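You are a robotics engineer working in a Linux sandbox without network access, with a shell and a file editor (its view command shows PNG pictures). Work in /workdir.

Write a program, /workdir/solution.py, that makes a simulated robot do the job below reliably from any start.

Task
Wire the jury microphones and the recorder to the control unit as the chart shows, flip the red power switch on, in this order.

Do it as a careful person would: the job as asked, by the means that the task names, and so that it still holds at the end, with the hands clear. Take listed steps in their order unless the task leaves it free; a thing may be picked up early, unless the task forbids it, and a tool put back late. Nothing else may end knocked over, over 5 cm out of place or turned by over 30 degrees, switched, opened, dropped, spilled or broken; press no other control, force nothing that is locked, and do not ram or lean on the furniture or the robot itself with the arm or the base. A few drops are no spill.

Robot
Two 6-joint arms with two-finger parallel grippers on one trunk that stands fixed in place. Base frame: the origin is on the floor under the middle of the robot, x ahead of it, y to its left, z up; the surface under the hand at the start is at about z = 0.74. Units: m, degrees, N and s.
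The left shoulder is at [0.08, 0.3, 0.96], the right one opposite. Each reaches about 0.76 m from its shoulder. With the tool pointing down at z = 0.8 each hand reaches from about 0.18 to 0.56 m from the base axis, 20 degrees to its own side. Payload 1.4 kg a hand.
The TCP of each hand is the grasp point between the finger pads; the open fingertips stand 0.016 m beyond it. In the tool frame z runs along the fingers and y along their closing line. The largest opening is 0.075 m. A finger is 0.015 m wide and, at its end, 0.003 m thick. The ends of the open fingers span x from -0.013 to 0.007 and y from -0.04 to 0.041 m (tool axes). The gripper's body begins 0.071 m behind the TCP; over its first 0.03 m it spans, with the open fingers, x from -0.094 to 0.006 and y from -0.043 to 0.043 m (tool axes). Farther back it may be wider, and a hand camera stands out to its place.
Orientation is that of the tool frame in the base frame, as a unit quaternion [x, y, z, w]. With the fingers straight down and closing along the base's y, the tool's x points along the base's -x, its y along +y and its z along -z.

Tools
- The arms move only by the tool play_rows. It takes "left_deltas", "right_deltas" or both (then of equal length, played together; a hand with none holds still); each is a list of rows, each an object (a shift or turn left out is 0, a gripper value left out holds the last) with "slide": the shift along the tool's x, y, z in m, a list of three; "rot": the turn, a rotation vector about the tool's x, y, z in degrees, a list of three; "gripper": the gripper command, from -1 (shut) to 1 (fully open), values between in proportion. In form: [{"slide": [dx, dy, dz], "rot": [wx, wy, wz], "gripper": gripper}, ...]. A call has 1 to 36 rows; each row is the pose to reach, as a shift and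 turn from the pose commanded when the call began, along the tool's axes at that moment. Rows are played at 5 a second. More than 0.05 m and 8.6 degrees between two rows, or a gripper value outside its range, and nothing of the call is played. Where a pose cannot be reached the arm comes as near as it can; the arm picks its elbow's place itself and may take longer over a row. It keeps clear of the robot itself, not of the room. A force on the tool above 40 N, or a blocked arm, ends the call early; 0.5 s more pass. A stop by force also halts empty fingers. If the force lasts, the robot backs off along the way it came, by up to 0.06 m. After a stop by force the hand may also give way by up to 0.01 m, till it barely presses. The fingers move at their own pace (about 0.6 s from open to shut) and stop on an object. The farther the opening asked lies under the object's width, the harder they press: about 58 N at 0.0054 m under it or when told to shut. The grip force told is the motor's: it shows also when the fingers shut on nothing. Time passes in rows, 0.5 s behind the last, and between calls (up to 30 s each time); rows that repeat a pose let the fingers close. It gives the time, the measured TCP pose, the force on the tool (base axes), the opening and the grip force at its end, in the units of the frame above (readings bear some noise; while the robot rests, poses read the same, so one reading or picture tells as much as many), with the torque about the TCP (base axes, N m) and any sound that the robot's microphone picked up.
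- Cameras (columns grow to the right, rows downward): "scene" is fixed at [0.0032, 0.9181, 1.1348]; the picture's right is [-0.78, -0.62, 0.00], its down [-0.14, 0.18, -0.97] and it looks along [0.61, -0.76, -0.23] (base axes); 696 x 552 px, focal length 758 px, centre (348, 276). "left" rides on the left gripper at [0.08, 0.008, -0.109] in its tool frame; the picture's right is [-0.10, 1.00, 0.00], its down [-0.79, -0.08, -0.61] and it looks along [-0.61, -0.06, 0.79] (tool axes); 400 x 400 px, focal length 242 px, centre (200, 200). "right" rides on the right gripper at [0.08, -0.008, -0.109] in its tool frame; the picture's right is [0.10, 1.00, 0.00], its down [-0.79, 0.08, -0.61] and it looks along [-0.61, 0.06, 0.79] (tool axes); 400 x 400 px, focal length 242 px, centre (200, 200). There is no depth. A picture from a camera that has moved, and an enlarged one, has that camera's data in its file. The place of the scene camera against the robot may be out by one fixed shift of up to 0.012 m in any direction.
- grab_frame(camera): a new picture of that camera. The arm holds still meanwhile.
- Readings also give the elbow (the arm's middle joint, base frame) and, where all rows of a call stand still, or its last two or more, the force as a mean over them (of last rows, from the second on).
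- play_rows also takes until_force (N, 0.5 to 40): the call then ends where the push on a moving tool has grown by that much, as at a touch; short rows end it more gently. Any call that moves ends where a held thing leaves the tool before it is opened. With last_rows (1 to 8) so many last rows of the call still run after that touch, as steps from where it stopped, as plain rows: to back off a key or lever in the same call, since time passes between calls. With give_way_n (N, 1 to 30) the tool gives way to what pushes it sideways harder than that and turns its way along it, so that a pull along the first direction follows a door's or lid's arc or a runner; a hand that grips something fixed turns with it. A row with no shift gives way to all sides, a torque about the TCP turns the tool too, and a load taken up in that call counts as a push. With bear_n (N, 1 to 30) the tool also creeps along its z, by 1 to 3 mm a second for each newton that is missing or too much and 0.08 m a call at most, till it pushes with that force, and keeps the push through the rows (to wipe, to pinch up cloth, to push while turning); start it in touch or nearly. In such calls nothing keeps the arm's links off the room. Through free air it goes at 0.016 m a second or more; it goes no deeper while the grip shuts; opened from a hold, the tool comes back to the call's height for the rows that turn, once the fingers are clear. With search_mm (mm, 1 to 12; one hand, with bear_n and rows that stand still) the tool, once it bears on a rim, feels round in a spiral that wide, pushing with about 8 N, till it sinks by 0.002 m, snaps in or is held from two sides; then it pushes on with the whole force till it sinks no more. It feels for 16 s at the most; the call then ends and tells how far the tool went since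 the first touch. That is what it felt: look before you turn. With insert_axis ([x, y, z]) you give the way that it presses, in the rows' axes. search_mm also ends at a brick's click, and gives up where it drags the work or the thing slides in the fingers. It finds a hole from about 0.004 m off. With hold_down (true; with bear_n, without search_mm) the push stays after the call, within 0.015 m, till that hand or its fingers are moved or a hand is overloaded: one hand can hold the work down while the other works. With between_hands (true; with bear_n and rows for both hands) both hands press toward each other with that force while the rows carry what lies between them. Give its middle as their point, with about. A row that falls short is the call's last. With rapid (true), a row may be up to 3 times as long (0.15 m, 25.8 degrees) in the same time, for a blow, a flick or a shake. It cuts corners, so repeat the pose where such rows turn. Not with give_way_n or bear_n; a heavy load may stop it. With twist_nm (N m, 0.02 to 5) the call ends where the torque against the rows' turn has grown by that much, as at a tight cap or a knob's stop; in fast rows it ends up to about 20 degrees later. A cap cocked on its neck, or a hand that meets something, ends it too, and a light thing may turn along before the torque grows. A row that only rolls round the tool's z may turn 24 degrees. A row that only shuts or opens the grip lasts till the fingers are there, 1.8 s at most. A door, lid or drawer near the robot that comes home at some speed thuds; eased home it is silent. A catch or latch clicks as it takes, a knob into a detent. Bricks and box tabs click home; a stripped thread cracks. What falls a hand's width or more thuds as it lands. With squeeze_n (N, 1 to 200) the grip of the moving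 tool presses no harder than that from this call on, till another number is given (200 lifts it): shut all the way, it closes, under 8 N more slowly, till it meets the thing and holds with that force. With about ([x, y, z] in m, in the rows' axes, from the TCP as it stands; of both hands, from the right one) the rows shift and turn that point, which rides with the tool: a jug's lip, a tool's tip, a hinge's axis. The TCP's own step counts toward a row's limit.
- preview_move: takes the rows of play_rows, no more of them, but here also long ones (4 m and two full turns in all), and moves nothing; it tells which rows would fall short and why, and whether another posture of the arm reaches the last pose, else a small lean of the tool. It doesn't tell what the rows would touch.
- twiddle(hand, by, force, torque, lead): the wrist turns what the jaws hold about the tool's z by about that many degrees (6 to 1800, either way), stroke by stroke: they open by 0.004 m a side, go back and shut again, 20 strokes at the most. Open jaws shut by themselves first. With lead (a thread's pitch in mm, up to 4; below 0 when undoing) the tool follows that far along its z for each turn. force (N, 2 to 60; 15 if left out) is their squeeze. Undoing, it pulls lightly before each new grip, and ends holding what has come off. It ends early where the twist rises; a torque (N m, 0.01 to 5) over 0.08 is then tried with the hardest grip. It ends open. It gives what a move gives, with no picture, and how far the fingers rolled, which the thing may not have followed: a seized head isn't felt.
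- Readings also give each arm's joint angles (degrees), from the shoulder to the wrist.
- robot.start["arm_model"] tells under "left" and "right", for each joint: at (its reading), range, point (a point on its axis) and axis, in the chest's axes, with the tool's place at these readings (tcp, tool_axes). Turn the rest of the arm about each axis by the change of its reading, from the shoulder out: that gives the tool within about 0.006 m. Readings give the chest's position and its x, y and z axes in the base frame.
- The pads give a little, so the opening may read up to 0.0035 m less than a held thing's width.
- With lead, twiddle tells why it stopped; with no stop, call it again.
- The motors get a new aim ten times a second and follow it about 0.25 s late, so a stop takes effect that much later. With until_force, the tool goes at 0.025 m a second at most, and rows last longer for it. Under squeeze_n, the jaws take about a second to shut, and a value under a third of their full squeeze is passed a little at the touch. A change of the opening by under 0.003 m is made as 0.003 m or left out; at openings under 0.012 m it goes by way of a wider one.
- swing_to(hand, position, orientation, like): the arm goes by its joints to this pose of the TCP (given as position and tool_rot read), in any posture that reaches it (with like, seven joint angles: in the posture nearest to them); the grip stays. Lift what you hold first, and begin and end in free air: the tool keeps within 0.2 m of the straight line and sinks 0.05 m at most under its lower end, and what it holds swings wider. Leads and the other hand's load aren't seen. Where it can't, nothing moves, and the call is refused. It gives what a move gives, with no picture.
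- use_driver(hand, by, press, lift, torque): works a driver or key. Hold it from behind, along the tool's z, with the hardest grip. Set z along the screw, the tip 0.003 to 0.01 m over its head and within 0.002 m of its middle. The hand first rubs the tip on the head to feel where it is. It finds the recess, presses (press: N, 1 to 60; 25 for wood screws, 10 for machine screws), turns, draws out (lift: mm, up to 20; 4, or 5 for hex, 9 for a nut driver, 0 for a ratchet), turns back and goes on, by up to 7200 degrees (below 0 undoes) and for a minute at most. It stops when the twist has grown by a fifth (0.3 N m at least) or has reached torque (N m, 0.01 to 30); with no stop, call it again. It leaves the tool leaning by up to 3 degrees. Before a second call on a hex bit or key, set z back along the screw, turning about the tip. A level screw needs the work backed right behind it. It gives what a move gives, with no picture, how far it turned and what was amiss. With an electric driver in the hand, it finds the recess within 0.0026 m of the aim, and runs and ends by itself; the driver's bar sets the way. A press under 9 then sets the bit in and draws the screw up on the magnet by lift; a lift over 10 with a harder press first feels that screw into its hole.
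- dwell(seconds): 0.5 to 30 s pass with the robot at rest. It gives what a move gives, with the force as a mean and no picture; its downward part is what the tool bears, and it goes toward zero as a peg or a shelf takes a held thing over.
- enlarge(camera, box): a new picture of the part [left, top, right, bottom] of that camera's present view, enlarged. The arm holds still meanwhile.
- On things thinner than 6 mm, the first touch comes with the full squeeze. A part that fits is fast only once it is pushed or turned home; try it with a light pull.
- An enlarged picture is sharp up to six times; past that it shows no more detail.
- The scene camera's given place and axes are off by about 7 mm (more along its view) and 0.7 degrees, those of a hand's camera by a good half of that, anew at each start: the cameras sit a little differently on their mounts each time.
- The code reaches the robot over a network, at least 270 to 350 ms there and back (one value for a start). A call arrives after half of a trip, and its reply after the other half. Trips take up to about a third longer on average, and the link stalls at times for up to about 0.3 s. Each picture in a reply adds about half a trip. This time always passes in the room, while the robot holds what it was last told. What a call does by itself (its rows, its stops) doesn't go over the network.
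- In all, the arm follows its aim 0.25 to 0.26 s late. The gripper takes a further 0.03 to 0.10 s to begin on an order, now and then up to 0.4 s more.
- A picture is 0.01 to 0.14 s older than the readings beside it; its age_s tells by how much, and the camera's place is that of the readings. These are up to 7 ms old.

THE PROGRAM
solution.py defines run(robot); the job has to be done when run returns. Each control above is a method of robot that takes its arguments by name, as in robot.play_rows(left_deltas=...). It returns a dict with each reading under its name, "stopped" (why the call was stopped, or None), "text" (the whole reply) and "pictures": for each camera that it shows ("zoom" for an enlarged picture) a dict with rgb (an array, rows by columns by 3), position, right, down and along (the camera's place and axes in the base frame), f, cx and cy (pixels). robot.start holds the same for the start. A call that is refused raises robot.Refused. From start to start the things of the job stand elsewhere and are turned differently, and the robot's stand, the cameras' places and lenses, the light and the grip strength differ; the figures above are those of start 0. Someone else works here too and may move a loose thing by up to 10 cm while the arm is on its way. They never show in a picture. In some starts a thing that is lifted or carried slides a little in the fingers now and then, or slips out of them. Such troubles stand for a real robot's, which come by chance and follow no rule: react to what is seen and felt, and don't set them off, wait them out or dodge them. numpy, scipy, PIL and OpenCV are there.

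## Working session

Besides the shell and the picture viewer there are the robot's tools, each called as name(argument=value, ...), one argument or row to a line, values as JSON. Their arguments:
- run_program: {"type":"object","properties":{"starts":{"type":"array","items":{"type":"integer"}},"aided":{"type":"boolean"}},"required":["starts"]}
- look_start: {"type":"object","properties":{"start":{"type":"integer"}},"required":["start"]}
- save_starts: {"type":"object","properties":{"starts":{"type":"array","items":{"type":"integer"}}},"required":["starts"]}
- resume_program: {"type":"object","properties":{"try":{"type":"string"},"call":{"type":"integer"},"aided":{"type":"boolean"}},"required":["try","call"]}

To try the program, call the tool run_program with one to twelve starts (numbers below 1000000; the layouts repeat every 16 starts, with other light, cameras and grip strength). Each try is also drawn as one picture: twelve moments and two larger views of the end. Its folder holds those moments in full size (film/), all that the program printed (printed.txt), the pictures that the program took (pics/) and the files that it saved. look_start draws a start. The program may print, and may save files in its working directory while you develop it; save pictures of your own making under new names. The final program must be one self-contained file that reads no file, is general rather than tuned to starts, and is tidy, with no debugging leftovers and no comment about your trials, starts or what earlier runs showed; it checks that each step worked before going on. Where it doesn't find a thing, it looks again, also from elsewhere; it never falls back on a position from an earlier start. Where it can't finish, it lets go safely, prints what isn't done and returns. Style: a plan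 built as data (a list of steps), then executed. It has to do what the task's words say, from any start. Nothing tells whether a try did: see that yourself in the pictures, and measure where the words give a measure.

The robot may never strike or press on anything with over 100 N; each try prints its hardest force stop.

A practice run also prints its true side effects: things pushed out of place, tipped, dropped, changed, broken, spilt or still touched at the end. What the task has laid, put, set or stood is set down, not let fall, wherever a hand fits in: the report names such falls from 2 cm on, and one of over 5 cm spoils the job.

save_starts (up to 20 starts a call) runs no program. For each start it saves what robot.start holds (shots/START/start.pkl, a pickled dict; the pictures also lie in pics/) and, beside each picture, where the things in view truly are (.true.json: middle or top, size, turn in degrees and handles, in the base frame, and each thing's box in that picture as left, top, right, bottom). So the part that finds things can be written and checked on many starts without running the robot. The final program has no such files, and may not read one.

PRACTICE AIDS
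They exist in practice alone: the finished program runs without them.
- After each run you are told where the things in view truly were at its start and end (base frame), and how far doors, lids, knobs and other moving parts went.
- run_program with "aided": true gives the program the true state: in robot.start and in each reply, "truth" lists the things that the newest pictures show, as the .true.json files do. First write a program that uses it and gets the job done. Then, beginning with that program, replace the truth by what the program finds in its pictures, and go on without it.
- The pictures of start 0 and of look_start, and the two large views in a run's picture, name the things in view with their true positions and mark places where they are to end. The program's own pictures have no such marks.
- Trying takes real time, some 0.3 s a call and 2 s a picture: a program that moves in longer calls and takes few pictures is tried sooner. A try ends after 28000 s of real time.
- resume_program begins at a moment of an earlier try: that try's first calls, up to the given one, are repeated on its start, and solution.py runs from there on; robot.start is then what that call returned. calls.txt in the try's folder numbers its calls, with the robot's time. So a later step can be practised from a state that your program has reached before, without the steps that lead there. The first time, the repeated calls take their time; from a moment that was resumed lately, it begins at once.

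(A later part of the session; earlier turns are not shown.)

View /workdir/dev/m0.png

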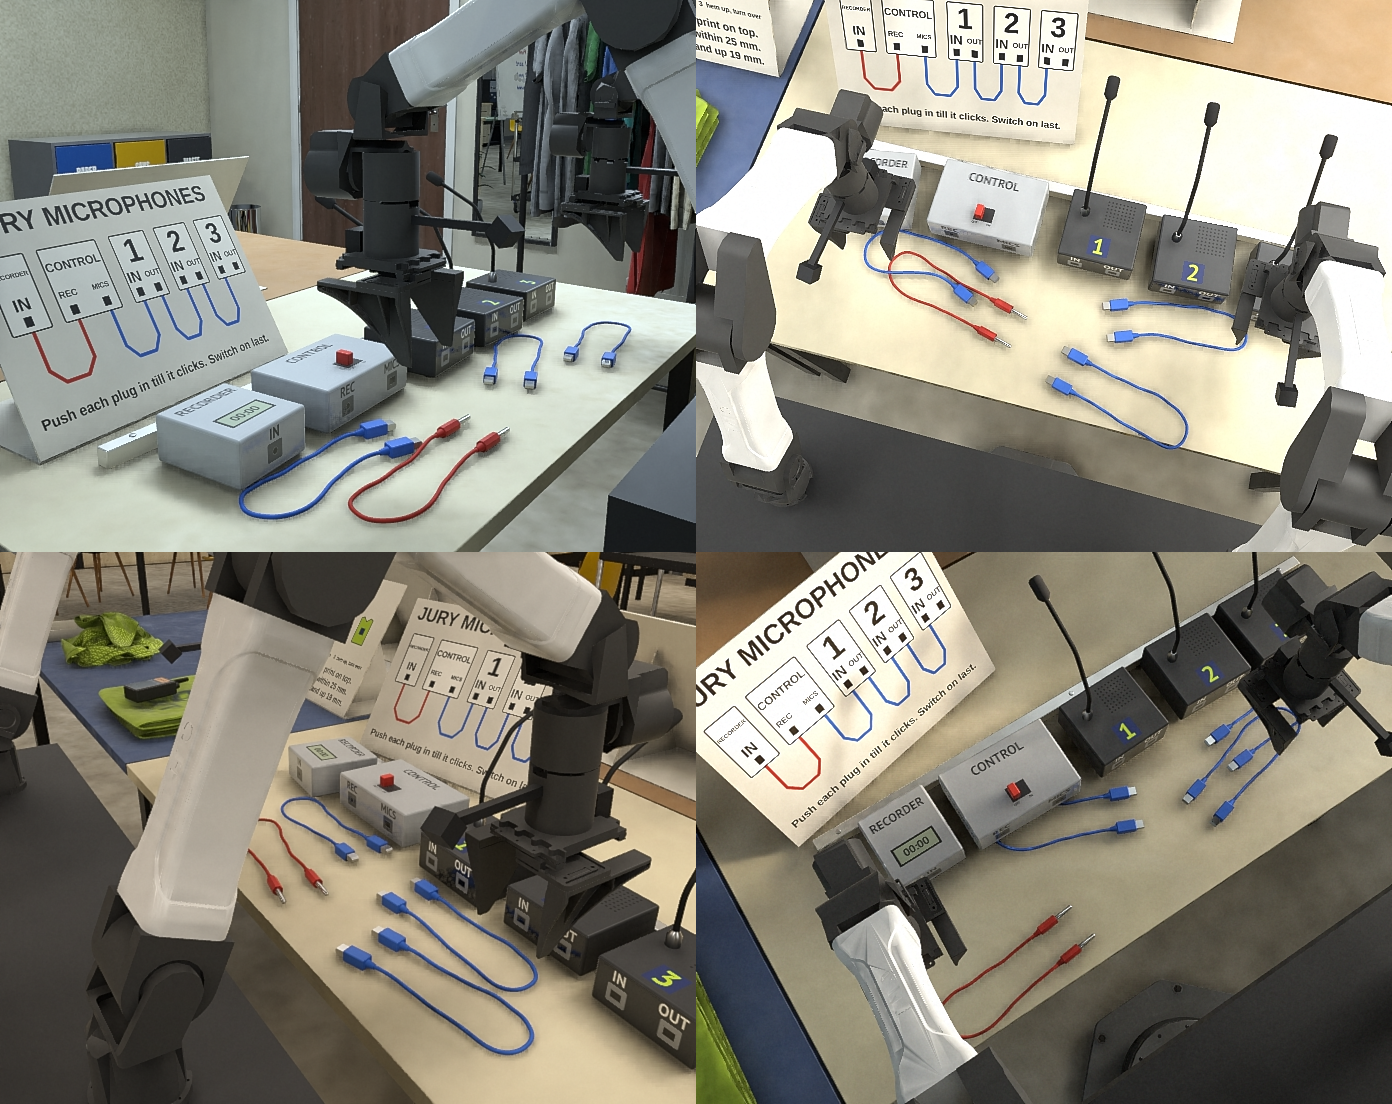

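View /workdir/dev/m1.png

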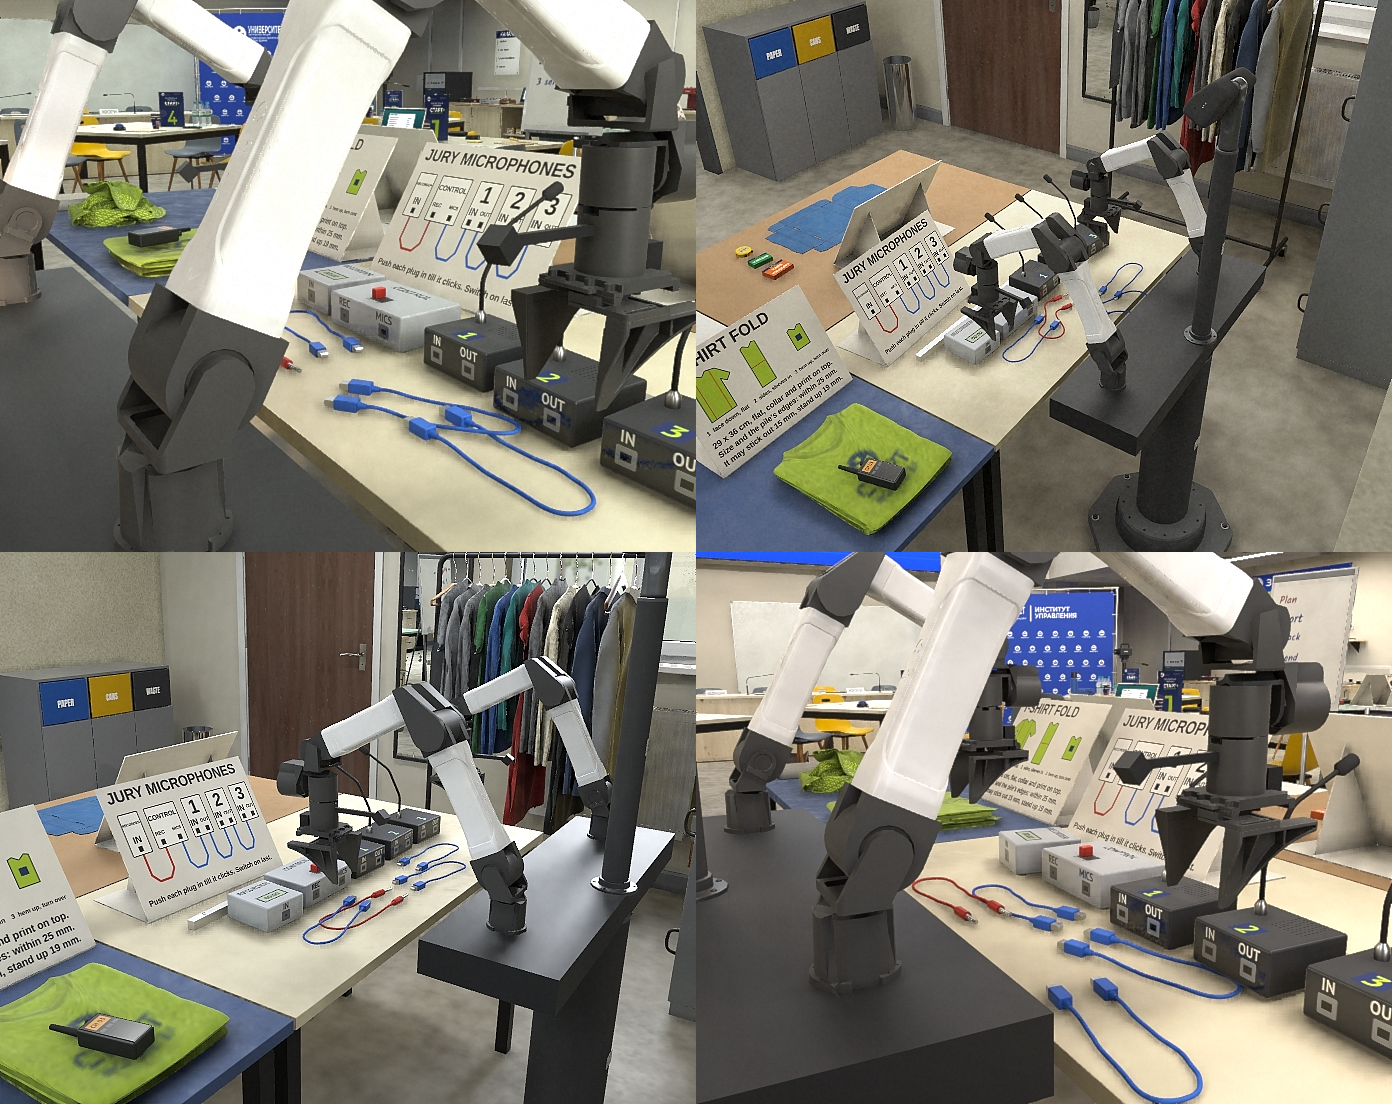

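View /workdir/dev/m2.png

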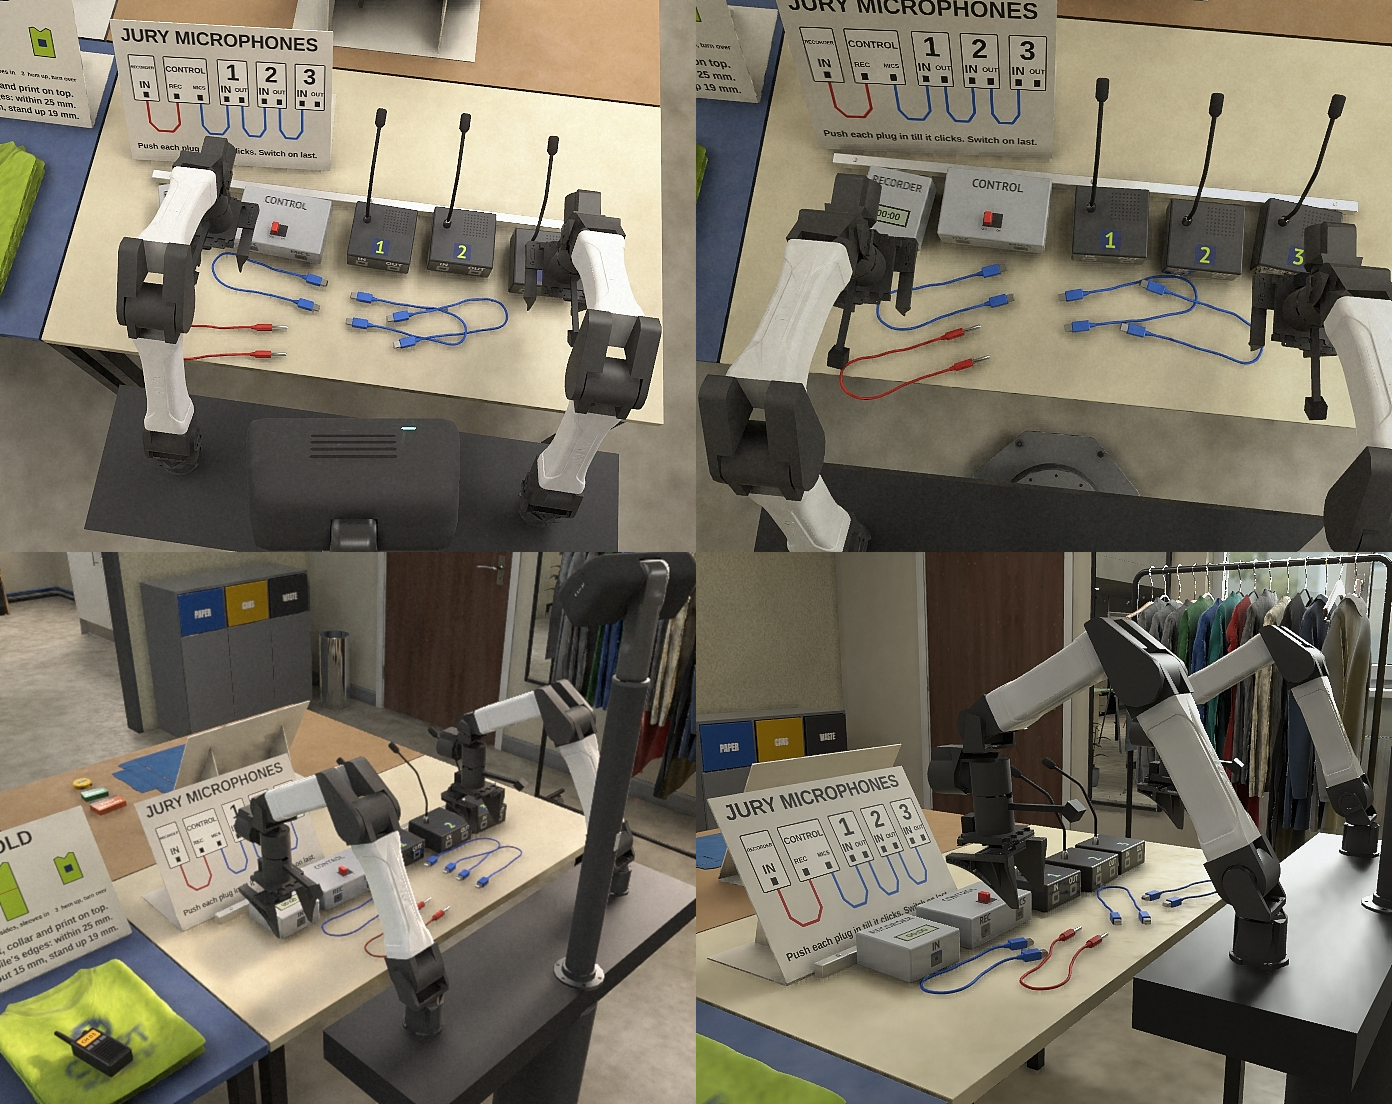

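View /workdir/dev/m3.png

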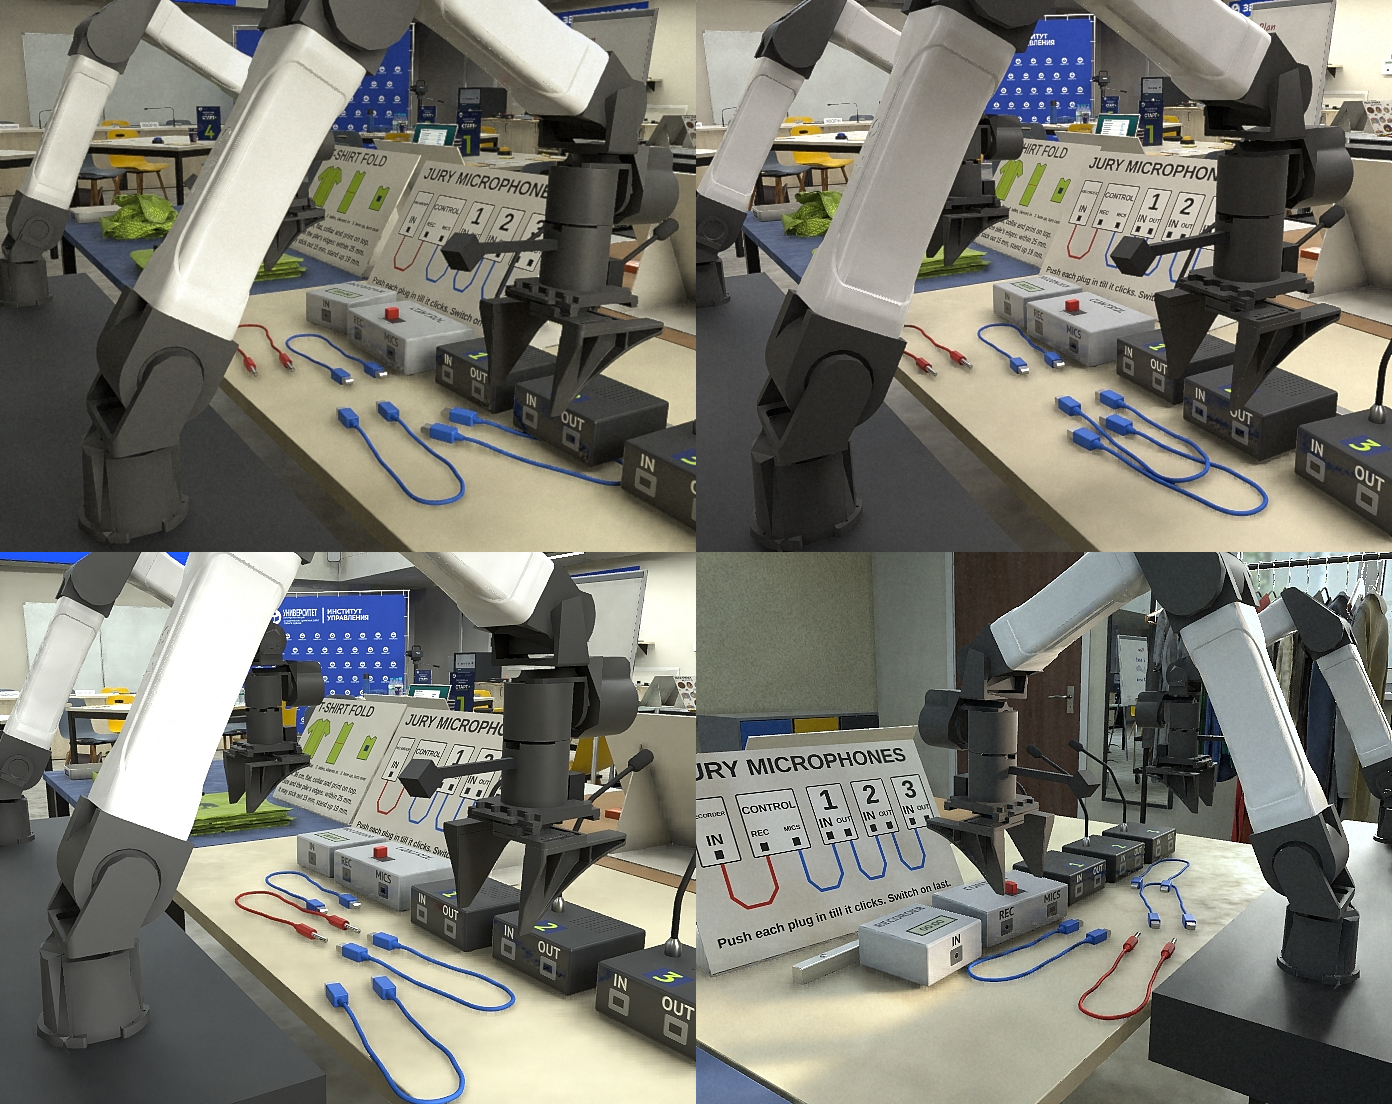

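```bash
cd /workdir; cat > dev/tr.py <<'E'
import json,pickle
for s in range(16):
    t=json.load(open(f'shots/{s}/pics/000_scene.true.json'))['things']
    d=pickle.load(open(f'shots/{s}/start.pkl','rb'))
    print(s,'cam',d['pictures']['scene']['position'],d['pictures']['scene']['f'],d['pictures']['left']['f'],d['pictures']['right']['f'],d['left_position'],d['chest position'])
    print('   ',' | '.join(f"{x['name'][:9]} {x['centre'][0]:.3f},{x['centre'][1]:.3f} {x.get('yaw',x.get('axis'))}" for x in t if 'lead' not in x['name'] and 'plug' not in x['name']))
    print('   ',' | '.join(f"{x['name'][:1]} {x['centre'][0]:.3f},{x['centre'][1]:.3f},{x['centre'][2]:.3f} {x.get('yaw'):.0f}" for x in t if 'plug' in x['name']))
E
python3 dev/tr.py
```

```text
0 cam [0.0032 0.9181 1.1348] 758.3 241.5 241.5 [0.3996, 0.2999, 0.8853] [-0.0001, -0.0, 0.96]
    red power 0.571,0.220 [0.06, -1.0, 0.0] | right jur 0.657,-0.305 -90.0 | recorder 0.581,0.403 -85.0 | control u 0.596,0.214 -87.0
    b 0.444,0.280,0.747 158 | b 0.494,0.260,0.747 158 | b 0.418,0.005,0.747 22 | b 0.468,0.025,0.747 22 | b 0.362,-0.138,0.747 11 | b 0.415,-0.128,0.747 11 | r 0.372,0.198,0.747 177 | r 0.426,0.195,0.747 177
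1 cam [ 0.1176 -0.0505  1.832 ] 681.0 241.5 241.5 [0.3997, 0.2989, 0.8853] [0.0, 0.0001, 0.9599]
    red power 0.530,0.167 [0.0, -1.0, 0.0] | right jur 0.587,-0.349 -93.0 | recorder 0.543,0.347 -81.0 | middle ju 0.601,-0.188 -88.0
    b 0.403,0.163,0.747 154 | b 0.452,0.139,0.747 154 | b 0.296,-0.030,0.747 -14 | b 0.348,-0.043,0.747 -14 | b 0.398,-0.107,0.747 20 | b 0.449,-0.088,0.747 20 | r 0.346,0.098,0.747 165 | r 0.398,0.084,0.747 165
2 cam [-0.0192 -0.6942  1.2619] 752.1 241.5 241.5 [0.3993, 0.3017, 0.8852] [0.0, 0.0, 0.9601]
    red power 0.580,0.167 [0.0, -1.0, 0.0] | recorder 0.583,0.337 -96.0 | right jur 0.638,-0.361 -90.0 | middle ju 0.652,-0.207 -89.0
    b 0.465,0.097,0.747 -179 | b 0.517,0.093,0.747 -173 | b 0.449,-0.046,0.747 7 | b 0.503,-0.041,0.747 3 | b 0.349,-0.119,0.747 18 | b 0.402,-0.110,0.747 14 | r 0.337,0.057,0.747 169 | r 0.390,0.047,0.747 174
3 cam [0.241  0.2305 1.8008] 720.7 241.5 241.5 [0.3998, 0.3013, 0.8854] [0.0, 0.0002, 0.9602]
    red power 0.571,0.067 [-0.02, -1.0, 0.0] | middle ju 0.656,-0.295 -91.0 | recorder 0.600,0.228 -90.0 | right jur 0.655,-0.439 -90.0
    b 0.448,-0.056,0.747 157 | b 0.497,-0.078,0.747 157 | b 0.439,-0.270,0.747 4 | b 0.493,-0.266,0.747 4 | b 0.386,-0.193,0.747 15 | b 0.438,-0.178,0.747 16 | r 0.335,0.112,0.747 -174 | r 0.389,0.117,0.747 -174
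4 cam [-0.0725 -0.6987  1.1254] 746.7 241.5 241.5 [0.3973, 0.2996, 0.8857] [-0.0002, -0.0001, 0.96]
    red power 0.572,0.224 [0.05, -1.0, 0.0] | right jur 0.636,-0.301 -86.0 | control u 0.597,0.218 -87.0 | recorder 0.605,0.390 -90.0
    b 0.444,0.193,0.747 171 | b 0.497,0.185,0.747 171 | b 0.379,0.013,0.747 39 | b 0.421,0.046,0.747 39 | b 0.416,-0.089,0.747 2 | b 0.470,-0.086,0.747 2 | r 0.327,0.165,0.747 -177 | r 0.381,0.168,0.747 -177
5 cam [-0.5864  1.5888  2.1486] 758.3 241.5 241.5 [0.3999, 0.3004, 0.8854] [-0.0, -0.0, 0.96]
    red power 0.509,0.116 [-0.02, -1.0, 0.0] | recorder 0.532,0.274 -94.0 | middle ju 0.602,-0.243 -90.0 | right jur 0.598,-0.399 -98.0 | control u 0.534,0.108 -91.0 | left jury 0.607,-0.085 -90.0
    b 0.388,0.056,0.747 -178 | b 0.442,0.058,0.747 -178 | b 0.304,-0.186,0.747 4 | b 0.357,-0.182,0.747 4 | r 0.403,-0.054,0.747 158 | r 0.453,-0.075,0.747 158
6 cam [-0.3748  1.4627  1.4391] 758.3 241.5 241.5 [0.4005, 0.2995, 0.8856] [-0.0003, 0.0001, 0.9599]
    red power 0.573,0.158 [-0.03, -1.0, 0.0] | recorder 0.586,0.322 -95.0 | right jur 0.651,-0.351 -94.0 | middle ju 0.652,-0.186 -89.0
    b 0.438,0.157,0.747 -168 | b 0.481,0.156,0.747 -172 | b 0.449,-0.132,0.747 -2 | b 0.502,-0.133,0.747 -1 | b 0.396,-0.014,0.747 -8 | b 0.449,-0.021,0.747 -10 | r 0.394,0.081,0.747 178 | r 0.447,0.071,0.747 168
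7 cam [-0.0598 -0.8438  1.1011] 741.1 241.5 241.5 [0.3997, 0.3006, 0.8853] [0.0001, -0.0, 0.9601]
    red power 0.530,0.117 [0.0, -1.0, 0.0] | recorder 0.537,0.287 -99.0 | middle ju 0.601,-0.257 -91.0 | right jur 0.607,-0.420 -90.0
    b 0.393,0.000,0.747 -157 | b 0.442,0.020,0.747 -157 | b 0.383,-0.098,0.747 20 | b 0.433,-0.079,0.747 20 | b 0.296,-0.209,0.747 -7 | b 0.349,-0.215,0.747 -7 | r 0.310,0.084,0.747 -177 | r 0.364,0.088,0.747 -177
8 cam [-0.0764  0.0023  2.1755] 758.3 241.5 241.5 [0.4005, 0.3009, 0.8853] [0.0001, -0.0, 0.9598]
    red power 0.519,0.224 [-0.06, -1.0, 0.0] | right jur 0.583,-0.308 -89.0 | control u 0.543,0.215 -94.0 | recorder 0.542,0.406 -73.0
    b 0.389,0.144,0.747 171 | b 0.442,0.136,0.747 171 | b 0.365,0.036,0.747 -2 | b 0.419,0.034,0.747 -3 | b 0.340,-0.060,0.747 21 | b 0.390,-0.041,0.748 18 | r 0.280,0.201,0.747 -172 | r 0.333,0.208,0.747 -172
9 cam [0.2599 0.0191 1.877 ] 671.8 241.5 241.5 [0.4001, 0.3014, 0.8854] [0.0002, 0.0001, 0.9601]
    red power 0.579,0.163 [-0.02, -1.0, 0.0] | recorder 0.590,0.329 -97.0 | right jur 0.649,-0.363 -97.0 | middle ju 0.638,-0.201 -91.0
    b 0.452,0.134,0.747 -160 | b 0.503,0.153,0.747 -160 | b 0.422,-0.006,0.747 12 | b 0.474,0.009,0.747 15 | b 0.425,-0.100,0.747 -8 | b 0.501,-0.128,0.748 -14 | r 0.342,0.172,0.747 -157 | r 0.392,0.193,0.747 -157
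10 cam [-0.5706  1.0473  1.7738] 758.3 241.5 241.5 [0.3997, 0.3012, 0.8853] [-0.0001, 0.0, 0.9601]
    red power 0.569,0.017 [-0.06, -1.0, 0.0] | middle ju 0.637,-0.352 -91.0 | recorder 0.583,0.184 -90.0 | left jury 0.657,-0.185 -90.0
    b 0.444,-0.056,0.747 179 | b 0.498,-0.056,0.747 179 | b 0.463,-0.251,0.747 10 | b 0.517,-0.242,0.747 10 | b 0.365,-0.258,0.747 8 | b 0.419,-0.251,0.747 8 | r 0.349,-0.086,0.747 -173 | r 0.403,-0.080,0.747 -173
11 cam [-0.1837  1.1712  1.2167] 758.3 241.5 241.5 [0.4, 0.2999, 0.8856] [-0.0001, -0.0001, 0.96]
    red power 0.580,0.167 [0.0, -1.0, 0.0] | recorder 0.595,0.344 -93.0 | right jur 0.652,-0.336 -89.0 | middle ju 0.645,-0.188 -88.0
    b 0.446,0.218,0.747 149 | b 0.492,0.190,0.747 149 | b 0.371,-0.042,0.747 38 | b 0.414,-0.009,0.747 38 | b 0.364,-0.155,0.747 -16 | b 0.416,-0.170,0.747 -16 | r 0.391,0.103,0.747 178 | r 0.444,0.101,0.747 178
12 cam [-0.0282 -0.7672  1.1326] 739.4 241.5 241.5 [0.3966, 0.2986, 0.8859] [-0.0, -0.0001, 0.96]
    red power 0.561,0.162 [-0.03, -1.0, 0.0] | recorder 0.589,0.336 -75.0 | right jur 0.651,-0.362 -91.0 | middle ju 0.657,-0.195 -90.0
    b 0.438,0.101,0.747 179 | b 0.492,0.100,0.747 179 | b 0.380,-0.023,0.747 -8 | b 0.433,-0.030,0.747 -8 | b 0.456,-0.113,0.747 28 | b 0.504,-0.088,0.747 28 | r 0.342,0.197,0.747 169 | r 0.395,0.187,0.747 169
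13 cam [-0.0128 -0.7344  1.1368] 734.4 241.5 241.5 [0.4001, 0.2989, 0.8852] [-0.0, 0.0001, 0.9599]
    red power 0.561,0.165 [0.01, -1.0, 0.0] | recorder 0.592,0.329 -88.0 | right jur 0.643,-0.362 -97.0 | middle ju 0.639,-0.192 -90.0
    b 0.442,0.121,0.747 172 | b 0.496,0.114,0.747 172 | b 0.430,-0.032,0.747 -1 | b 0.486,-0.043,0.747 4 | b 0.399,-0.117,0.747 9 | b 0.451,-0.107,0.747 10 | r 0.328,0.187,0.747 -179 | r 0.382,0.188,0.747 -179
14 cam [-0.023  -0.7672  1.095 ] 733.1 241.5 241.5 [0.3994, 0.3006, 0.8851] [0.0, -0.0001, 0.96]
    red power 0.572,0.162 [0.06, -1.0, 0.0] | recorder 0.593,0.326 -85.0 | right jur 0.657,-0.355 -90.0 | middle ju 0.657,-0.195 -90.0
    b 0.445,0.134,0.747 179 | b 0.499,0.133,0.747 179 | b 0.407,-0.043,0.747 14 | b 0.459,-0.030,0.747 14 | b 0.331,-0.136,0.747 -11 | b 0.385,-0.146,0.747 -11 | r 0.390,0.041,0.747 -171 | r 0.443,0.049,0.747 -171
15 cam [-0.0294  0.9083  1.1121] 647.4 241.5 241.5 [0.3991, 0.2993, 0.8853] [-0.0, -0.0002, 0.96]
    red power 0.521,0.156 [-0.13, -0.99, 0.0] | recorder 0.543,0.322 -88.0 | right jur 0.607,-0.355 -90.0 | middle ju 0.607,-0.195 -90.0
    b 0.391,0.117,0.747 170 | b 0.444,0.108,0.747 170 | b 0.406,-0.164,0.747 16 | b 0.458,-0.149,0.747 16 | b 0.304,-0.019,0.747 31 | b 0.350,0.009,0.747 31 | r 0.287,0.094,0.747 -170 | r 0.340,0.104,0.747 -170
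```

```bash
cd /workdir; cat > dev/base0.py <<'E'
import numpy as np, pickle
from scipy.spatial.transform import Rotation as Rot

def tool_rot(yaw, tilt, roll=0.0):
    base=np.diag([-1.,1.,-1.])
    return Rot.from_euler('z',yaw,degrees=True).as_matrix()@Rot.from_euler('x',roll,degrees=True).as_matrix()@Rot.from_euler('y',-tilt,degrees=True).as_matrix()@base

class Arm:
    def __init__(s,robot,side):
        s.r=robot; s.side=side; s.last=robot.start
        s.p=np.array(robot.start[side+'_position']); s.R=Rot.from_quat(robot.start[side+'_tool_rot']).as_matrix()
    def meas(s):
        return np.array(s.last[s.side+'_position']),Rot.from_quat(s.last[s.side+'_tool_rot']).as_matrix()
    def go(s,p,R,grip=None,step=0.03,ang=7,hold=0,**kw):
        p=np.array(p,float)
        d=s.R.T@(p-s.p); w=Rot.from_matrix(s.R.T@R).as_rotvec(degrees=True)
        n=int(max(1,np.ceil(np.linalg.norm(d)/step),np.ceil(np.linalg.norm(w)/ang)))
        rows=[dict(slide=(d*min(1,(i+1)/n)).tolist(),rot=(w*min(1,(i+1)/n)).tolist()) for i in range(n+hold)]
        if grip is not None:
            for r in rows: r['gripper']=grip
        s.last=s.r.play_rows(**{s.side+'_deltas':rows},**kw)
        s.p=p; s.R=R
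        mp,mR=s.meas()
        print(s.side,'cmd',p.round(4),'err mm',((mp-p)*1000).round(1),'deg',Rot.from_matrix(mR@R.T).as_rotvec(degrees=True).round(2),'F',s.last[s.side+'_force'],'q',s.last[s.side+'_joint angles'],'stop',s.last['stopped'],list(s.last['pictures']))
        return s.last
E
cat dev/base0.py > solution.py; cat >> solution.py <<'E'
def run(robot):
    L=Arm(robot,'left'); R=Arm(robot,'right')
    r=robot.enlarge(camera='left',box=[130,130,230,230]); print(r['text']); print({k:v for k,v in r['pictures']['zoom'].items() if k!='rgb'}, r['pictures']['zoom']['rgb'].shape)
    r=L.go([0.47,0.13,0.84],tool_rot(0,30)); print(r['text'])
    robot.grab_frame(camera='left')
    r=L.go([0.48,0.165,0.79],tool_rot(0,30),grip=-0.5)
    robot.grab_frame(camera='left')
    robot.enlarge(camera='left',box=[120,140,280,300])
    r=L.go([0.48,0.26,0.80],tool_rot(0,30),grip=0)
    robot.enlarge(camera='left',box=[120,140,280,300])
    L.go([0.40,0.10,0.86],tool_rot(0,0),grip=-0.5)
    R.go([0.42,-0.11,0.86],tool_rot(90,45))
    robot.grab_frame(camera='right')
    R.go([0.46,-0.0,0.78],tool_rot(110,30),grip=0)
    robot.grab_frame(camera='right')
    robot.enlarge(camera='right',box=[120,140,280,300])
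    R.go([0.46,-0.10,0.82],tool_rot(0,30),grip=0)
    R.go([0.48,-0.12,0.79],tool_rot(0,30),grip=0)
    robot.grab_frame(camera='right')
    robot.enlarge(camera='right',box=[100,120,300,320])
E
```

```text
(no output)
```

run_program(
  starts=[0],
)

```text
start 0: the program ran to its end; ended at 25 s after 18 calls; force stops 0; side effects: none; picture: runs/003_start0/film.png
truly, at the start (base frame, m): blue lead middle [0.485, 0.389, 0.743]; blue plug middle [0.444, 0.28, 0.747], turned 158.0 degrees; blue plug middle [0.494, 0.26, 0.747], turned 158.0 degrees; blue lead middle [0.488, -0.098, 0.743]; blue plug middle [0.418, 0.005, 0.747], turned 22.0 degrees; blue plug middle [0.468, 0.025, 0.747], turned 22.0 degrees; blue lead middle [0.412, -0.253, 0.743]; blue plug middle [0.362, -0.138, 0.747], turned 11.0 degrees; blue plug middle [0.415, -0.128, 0.747], turned 11.0 degrees; red lead middle [0.395, 0.327, 0.743]; red plug middle [0.372, 0.198, 0.747], turned 177.0 degrees; red plug middle [0.426, 0.195, 0.747], turned 177.0 degrees; red power switch middle [0.571, 0.22, 0.807], slid to 0.0 (shut 0.0, open 0.014); right jury microphone middle [0.657, -0.305, 0.863], turned -90.0 degrees; recorder middle [0.581, 0.403, 0.769], turned -85.0 degrees; control unit middle [0.596, 0.214, 0.769], turned -87.0 degrees
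truly, at the end (base frame, m): blue lead middle [0.485, 0.389, 0.743]; blue plug middle [0.444, 0.28, 0.747], turned 158.0 degrees; blue plug middle [0.494, 0.26, 0.747], turned 158.0 degrees; blue lead middle [0.488, -0.098, 0.743]; blue plug middle [0.418, 0.005, 0.747], turned 22.0 degrees; blue plug middle [0.468, 0.025, 0.747], turned 22.0 degrees; blue lead middle [0.412, -0.253, 0.743]; blue plug middle [0.362, -0.138, 0.747], turned 11.0 degrees; blue plug middle [0.415, -0.128, 0.747], turned 11.0 degrees; red lead middle [0.395, 0.327, 0.743]; red plug middle [0.372, 0.198, 0.747], turned 177.0 degrees; red plug middle [0.426, 0.195, 0.747], turned 177.0 degrees; red power switch middle [0.571, 0.22, 0.807], slid to 0.0 (shut 0.0, open 0.014); middle jury microphone middle [0.645, -0.147, 0.863], turned -92.0 degrees; left jury microphone middle [0.643, 0.019, 0.863], turned -87.0 degrees; right jury microphone middle [0.657, -0.305, 0.863], turned -90.0 degrees
truly, parts that move: red power switch slides from 0 (shut) to 14 (open) mm: 0 at the start, 0 to 0 on the way, 0 at the end
4.00 times; it has an f, cx and cy of its own
{'position': array([0.3191, 0.3082, 0.9931]), 'right': array([0.1052, 0.9945, 0.0043]), 'down': array([ 0.7827, -0.0854,  0.6165]), 'along': array([ 0.6135, -0.0615, -0.7873]), 'f': 966.2, 'cx': 280.0, 'cy': 280.0, 'age_s': 0.046} (400, 400, 3)
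left cmd [0.47 0.13 0.84] err mm [-0.3 -0.8  1.9] deg [-0.05  0.09 -0.25] F [2.1, -1.4, 1.2] q [25.0, 28.4, 0.0, 103.4, 20.6, 102.0, 21.8] stop None []
time: 2.6
left_position: [0.4697, 0.1292, 0.8419]
left_tool_rot: [0.002, 0.966, -0.001, 0.258]
left_force: [2.1, -1.4, 1.2]
left_torque: [0.01, 0.08, -0.09]
left_finger_gap: 0.0751
left_finger_force: 0.1
left_joint angles: [25.0, 28.4, 0.0, 103.4, 20.6, 102.0, 21.8]
left_elbow: [0.1919, 0.2381, 1.1918]
right_position: [0.3998, -0.2997, 0.8847]
right_tool_rot: [-0.003, 1.0, 0.003, 0.003]
right_force: [-0.3, -0.9, -0.6]
right_torque: [0.02, 0.01, 0.0]
right_finger_gap: 0.0751
right_finger_force: 0.0
right_joint angles: [0.0, 27.1, 0.0, 92.8, 59.8, 89.7, -0.3]
right_elbow: [0.2, -0.2999, 1.195]
left joints allow a turn about the tool's z of: [140.0, -90.0]
chest position: [-0.0001, -0.0, 0.96]
chest axes: [[1.0, 0.0, 0.0], [0.0, 1.0, 0.0], [0.0, 0.0, 1.0]]
left cmd [0.48  0.165 0.79 ] err mm [1.  1.2 1.1] deg [ 0.08 -0.02  0.14] F [-1.6, -0.4, 1.5] q [19.6, 33.7, 0.0, 108.6, 9.1, 99.8, 17.3] stop None []
left cmd [0.48 0.26 0.8 ] err mm [-1.   0.4 -0.3] deg [0.24 0.34 0.42] F [4.1, -1.7, -1.6] q [6.2, 28.6, 0.0, 114.9, 6.9, 93.5, 5.6] stop None []
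left cmd [0.4  0.1  0.86] err mm [1.2 1.2 2.1] deg [ 0.23 -0.34  0.  ] F [-2.0, 1.4, -0.3] q [27.4, 39.5, 0.0, 78.3, 62.0, 90.3, 27.4] stop None []
right cmd [ 0.42 -0.11  0.86] err mm [ 0.1 -1.   0.2] deg [-0.46 -0.08 -0.65] F [-4.3, -0.5, 0.1] q [16.1, 24.9, 0.0, 107.0, 32.3, 47.8, -67.1] stop None []
right cmd [ 0.46 -0.    0.78] err mm [0.3 0.4 0.2] deg [ 0.26  0.17 -0.32] F [-7.2, -3.8, 1.5] q [31.7, 57.1, 0.0, 66.0, 49.9, 60.4, -76.1] stop None []
right cmd [ 0.46 -0.1   0.82] err mm [-0.3  0.5 -1.1] deg [0.21 0.2  0.53] F [2.9, 3.0, -2.3] q [29.3, 32.0, 0.0, 103.6, 17.7, 103.7, 25.6] stop None []
right cmd [ 0.48 -0.12  0.79] err mm [-1.7 -0.8  0.3] deg [-0.05  0.2  -0.25] F [-4.2, -2.5, 1.0] q [25.6, 36.7, 0.0, 103.4, 12.8, 102.6, 22.8] stop None []
```

```bash
cd /workdir; ls runs/003_start0 runs/003_start0/pics; cat runs/003_start0/calls.txt; cat > dev/tile.py <<'E'
import sys, numpy as np
from PIL import Image, ImageDraw
def tile(files,out,cols=3,size=None):
    ims=[Image.open(f).convert('RGB') if isinstance(f,str) else Image.fromarray(f) for f in files]
    if size: ims=[i.resize((size,int(size*i.height/i.width)),Image.LANCZOS) for i in ims]
    w=max(i.width for i in ims); h=max(i.height for i in ims)
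    rows=(len(ims)+cols-1)//cols
    M=Image.new('RGB',(w*cols,h*rows))
    for k,i in enumerate(ims):
        if isinstance(files[k],str):
            d=ImageDraw.Draw(i); d.rectangle((0,0,90,11),fill=(0,0,0)); d.text((1,0),files[k].split('/')[-1][:-4],fill=(255,255,0))
        M.paste(i,((k%cols)*w,(k//cols)*h))
    M.save(out)
if __name__=='__main__':
    tile(sys.argv[3:],'dev/t.png',int(sys.argv[1]),int(sys.argv[2]) or None)
E
python3 dev/tile.py 4 0 $(ls runs/003_start0/pics/*.png | grep -v 000_)
```

```text
runs/003_start0:
calls.txt
film
film.png
pics
printed.txt
solution.py

runs/003_start0/pics:
000_left.json
000_left.png
000_right.json
000_right.png
000_scene.json
000_scene.png
001_zoom.json
001_zoom.png
003_left.json
003_left.png
005_left.json
005_left.png
007_zoom.json
007_zoom.png
009_zoom.json
009_zoom.png
013_right.json
013_right.png
016_right.json
016_right.png
017_zoom.json
017_zoom.png
021_right.json
021_right.png
022_zoom.json
022_zoom.png
1 0.2 s enlarge
2 2.6 s play_rows
3 3.0 s grab_frame
4 4.7 s play_rows
5 5.0 s grab_frame
6 5.6 s enlarge
7 7.4 s play_rows
8 7.8 s enlarge
9 10.4 s play_rows
10 14.1 s play_rows
11 14.5 s grab_frame
12 16.8 s play_rows
13 17.2 s grab_frame
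14 17.8 s enlarge
15 22.0 s play_rows
16 23.3 s play_rows
17 23.6 s grab_frame
18 24.2 s enlarge
```

View /workdir/dev/t.png

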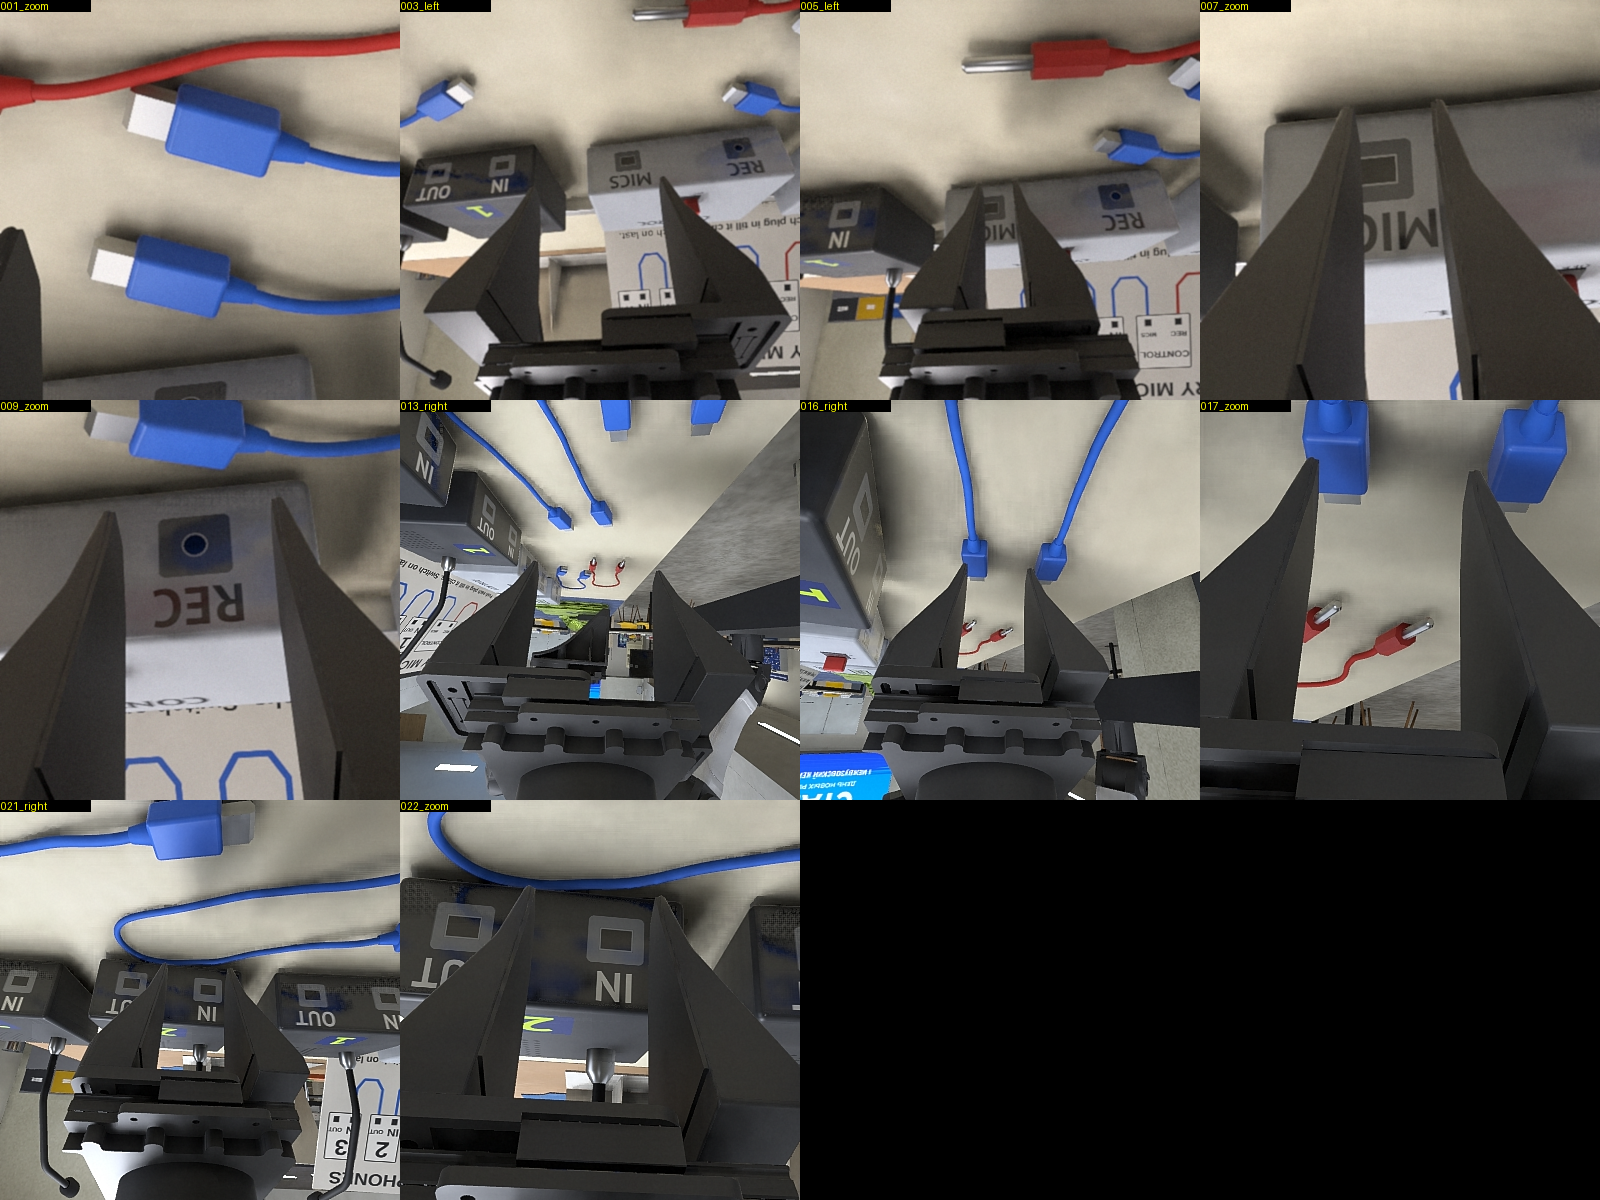

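```bash
cd /workdir; cat dev/base0.py > solution.py; cat >> solution.py <<'E'
LOG=[]
def snap(robot,side,tag,box=None):
    r=robot.grab_frame(camera=side) if box is None else robot.enlarge(camera=side,box=box)
    r=dict(r); r['tag']=tag; r['side']=side; LOG.append(r); return r
def run(robot):
    L=Arm(robot,'left'); R=Arm(robot,'right')
    LOG.append(dict(robot.start))
    L.go([0.40,0.07,0.89],tool_rot(0,0),grip=-1)
    R.go([0.42,-0.08,0.95],tool_rot(90,70))
    snap(robot,'right','finger'); snap(robot,'right','fingerz',[130,70,270,210])
    snap(robot,'left','shut'); snap(robot,'left','shutz',[150,130,250,230])
    R.go([0.40,-0.30,0.90],tool_rot(0,20))
    L.go([0.40,0.2,0.89],tool_rot(0,20),grip=1)
    rng=np.random.default_rng(0)
    for A,sg in ((L,1),(R,-1)):
        for k in range(22):
            tgt=np.array([0.54,0.2 if sg>0 else -0.13,0.77])
            yaw=rng.uniform(-50,50); tilt=rng.uniform(5,45); dist=rng.uniform(0.08,0.16)
            Rm=tool_rot(yaw,tilt,0)
            p=tgt-dist*np.array([np.cos(np.radians(yaw)),np.sin(np.radians(yaw)),0])
            p[2]=rng.uniform(0.85,0.92)
            A.go(p,Rm,step=0.045,ang=8)
            snap(robot,A.side,'cal')
        A.go([0.40,sg*0.35,0.90],tool_rot(0,20))
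    pickle.dump(LOG,open('log.pkl','wb'))
E
```

```text
(no output)
```

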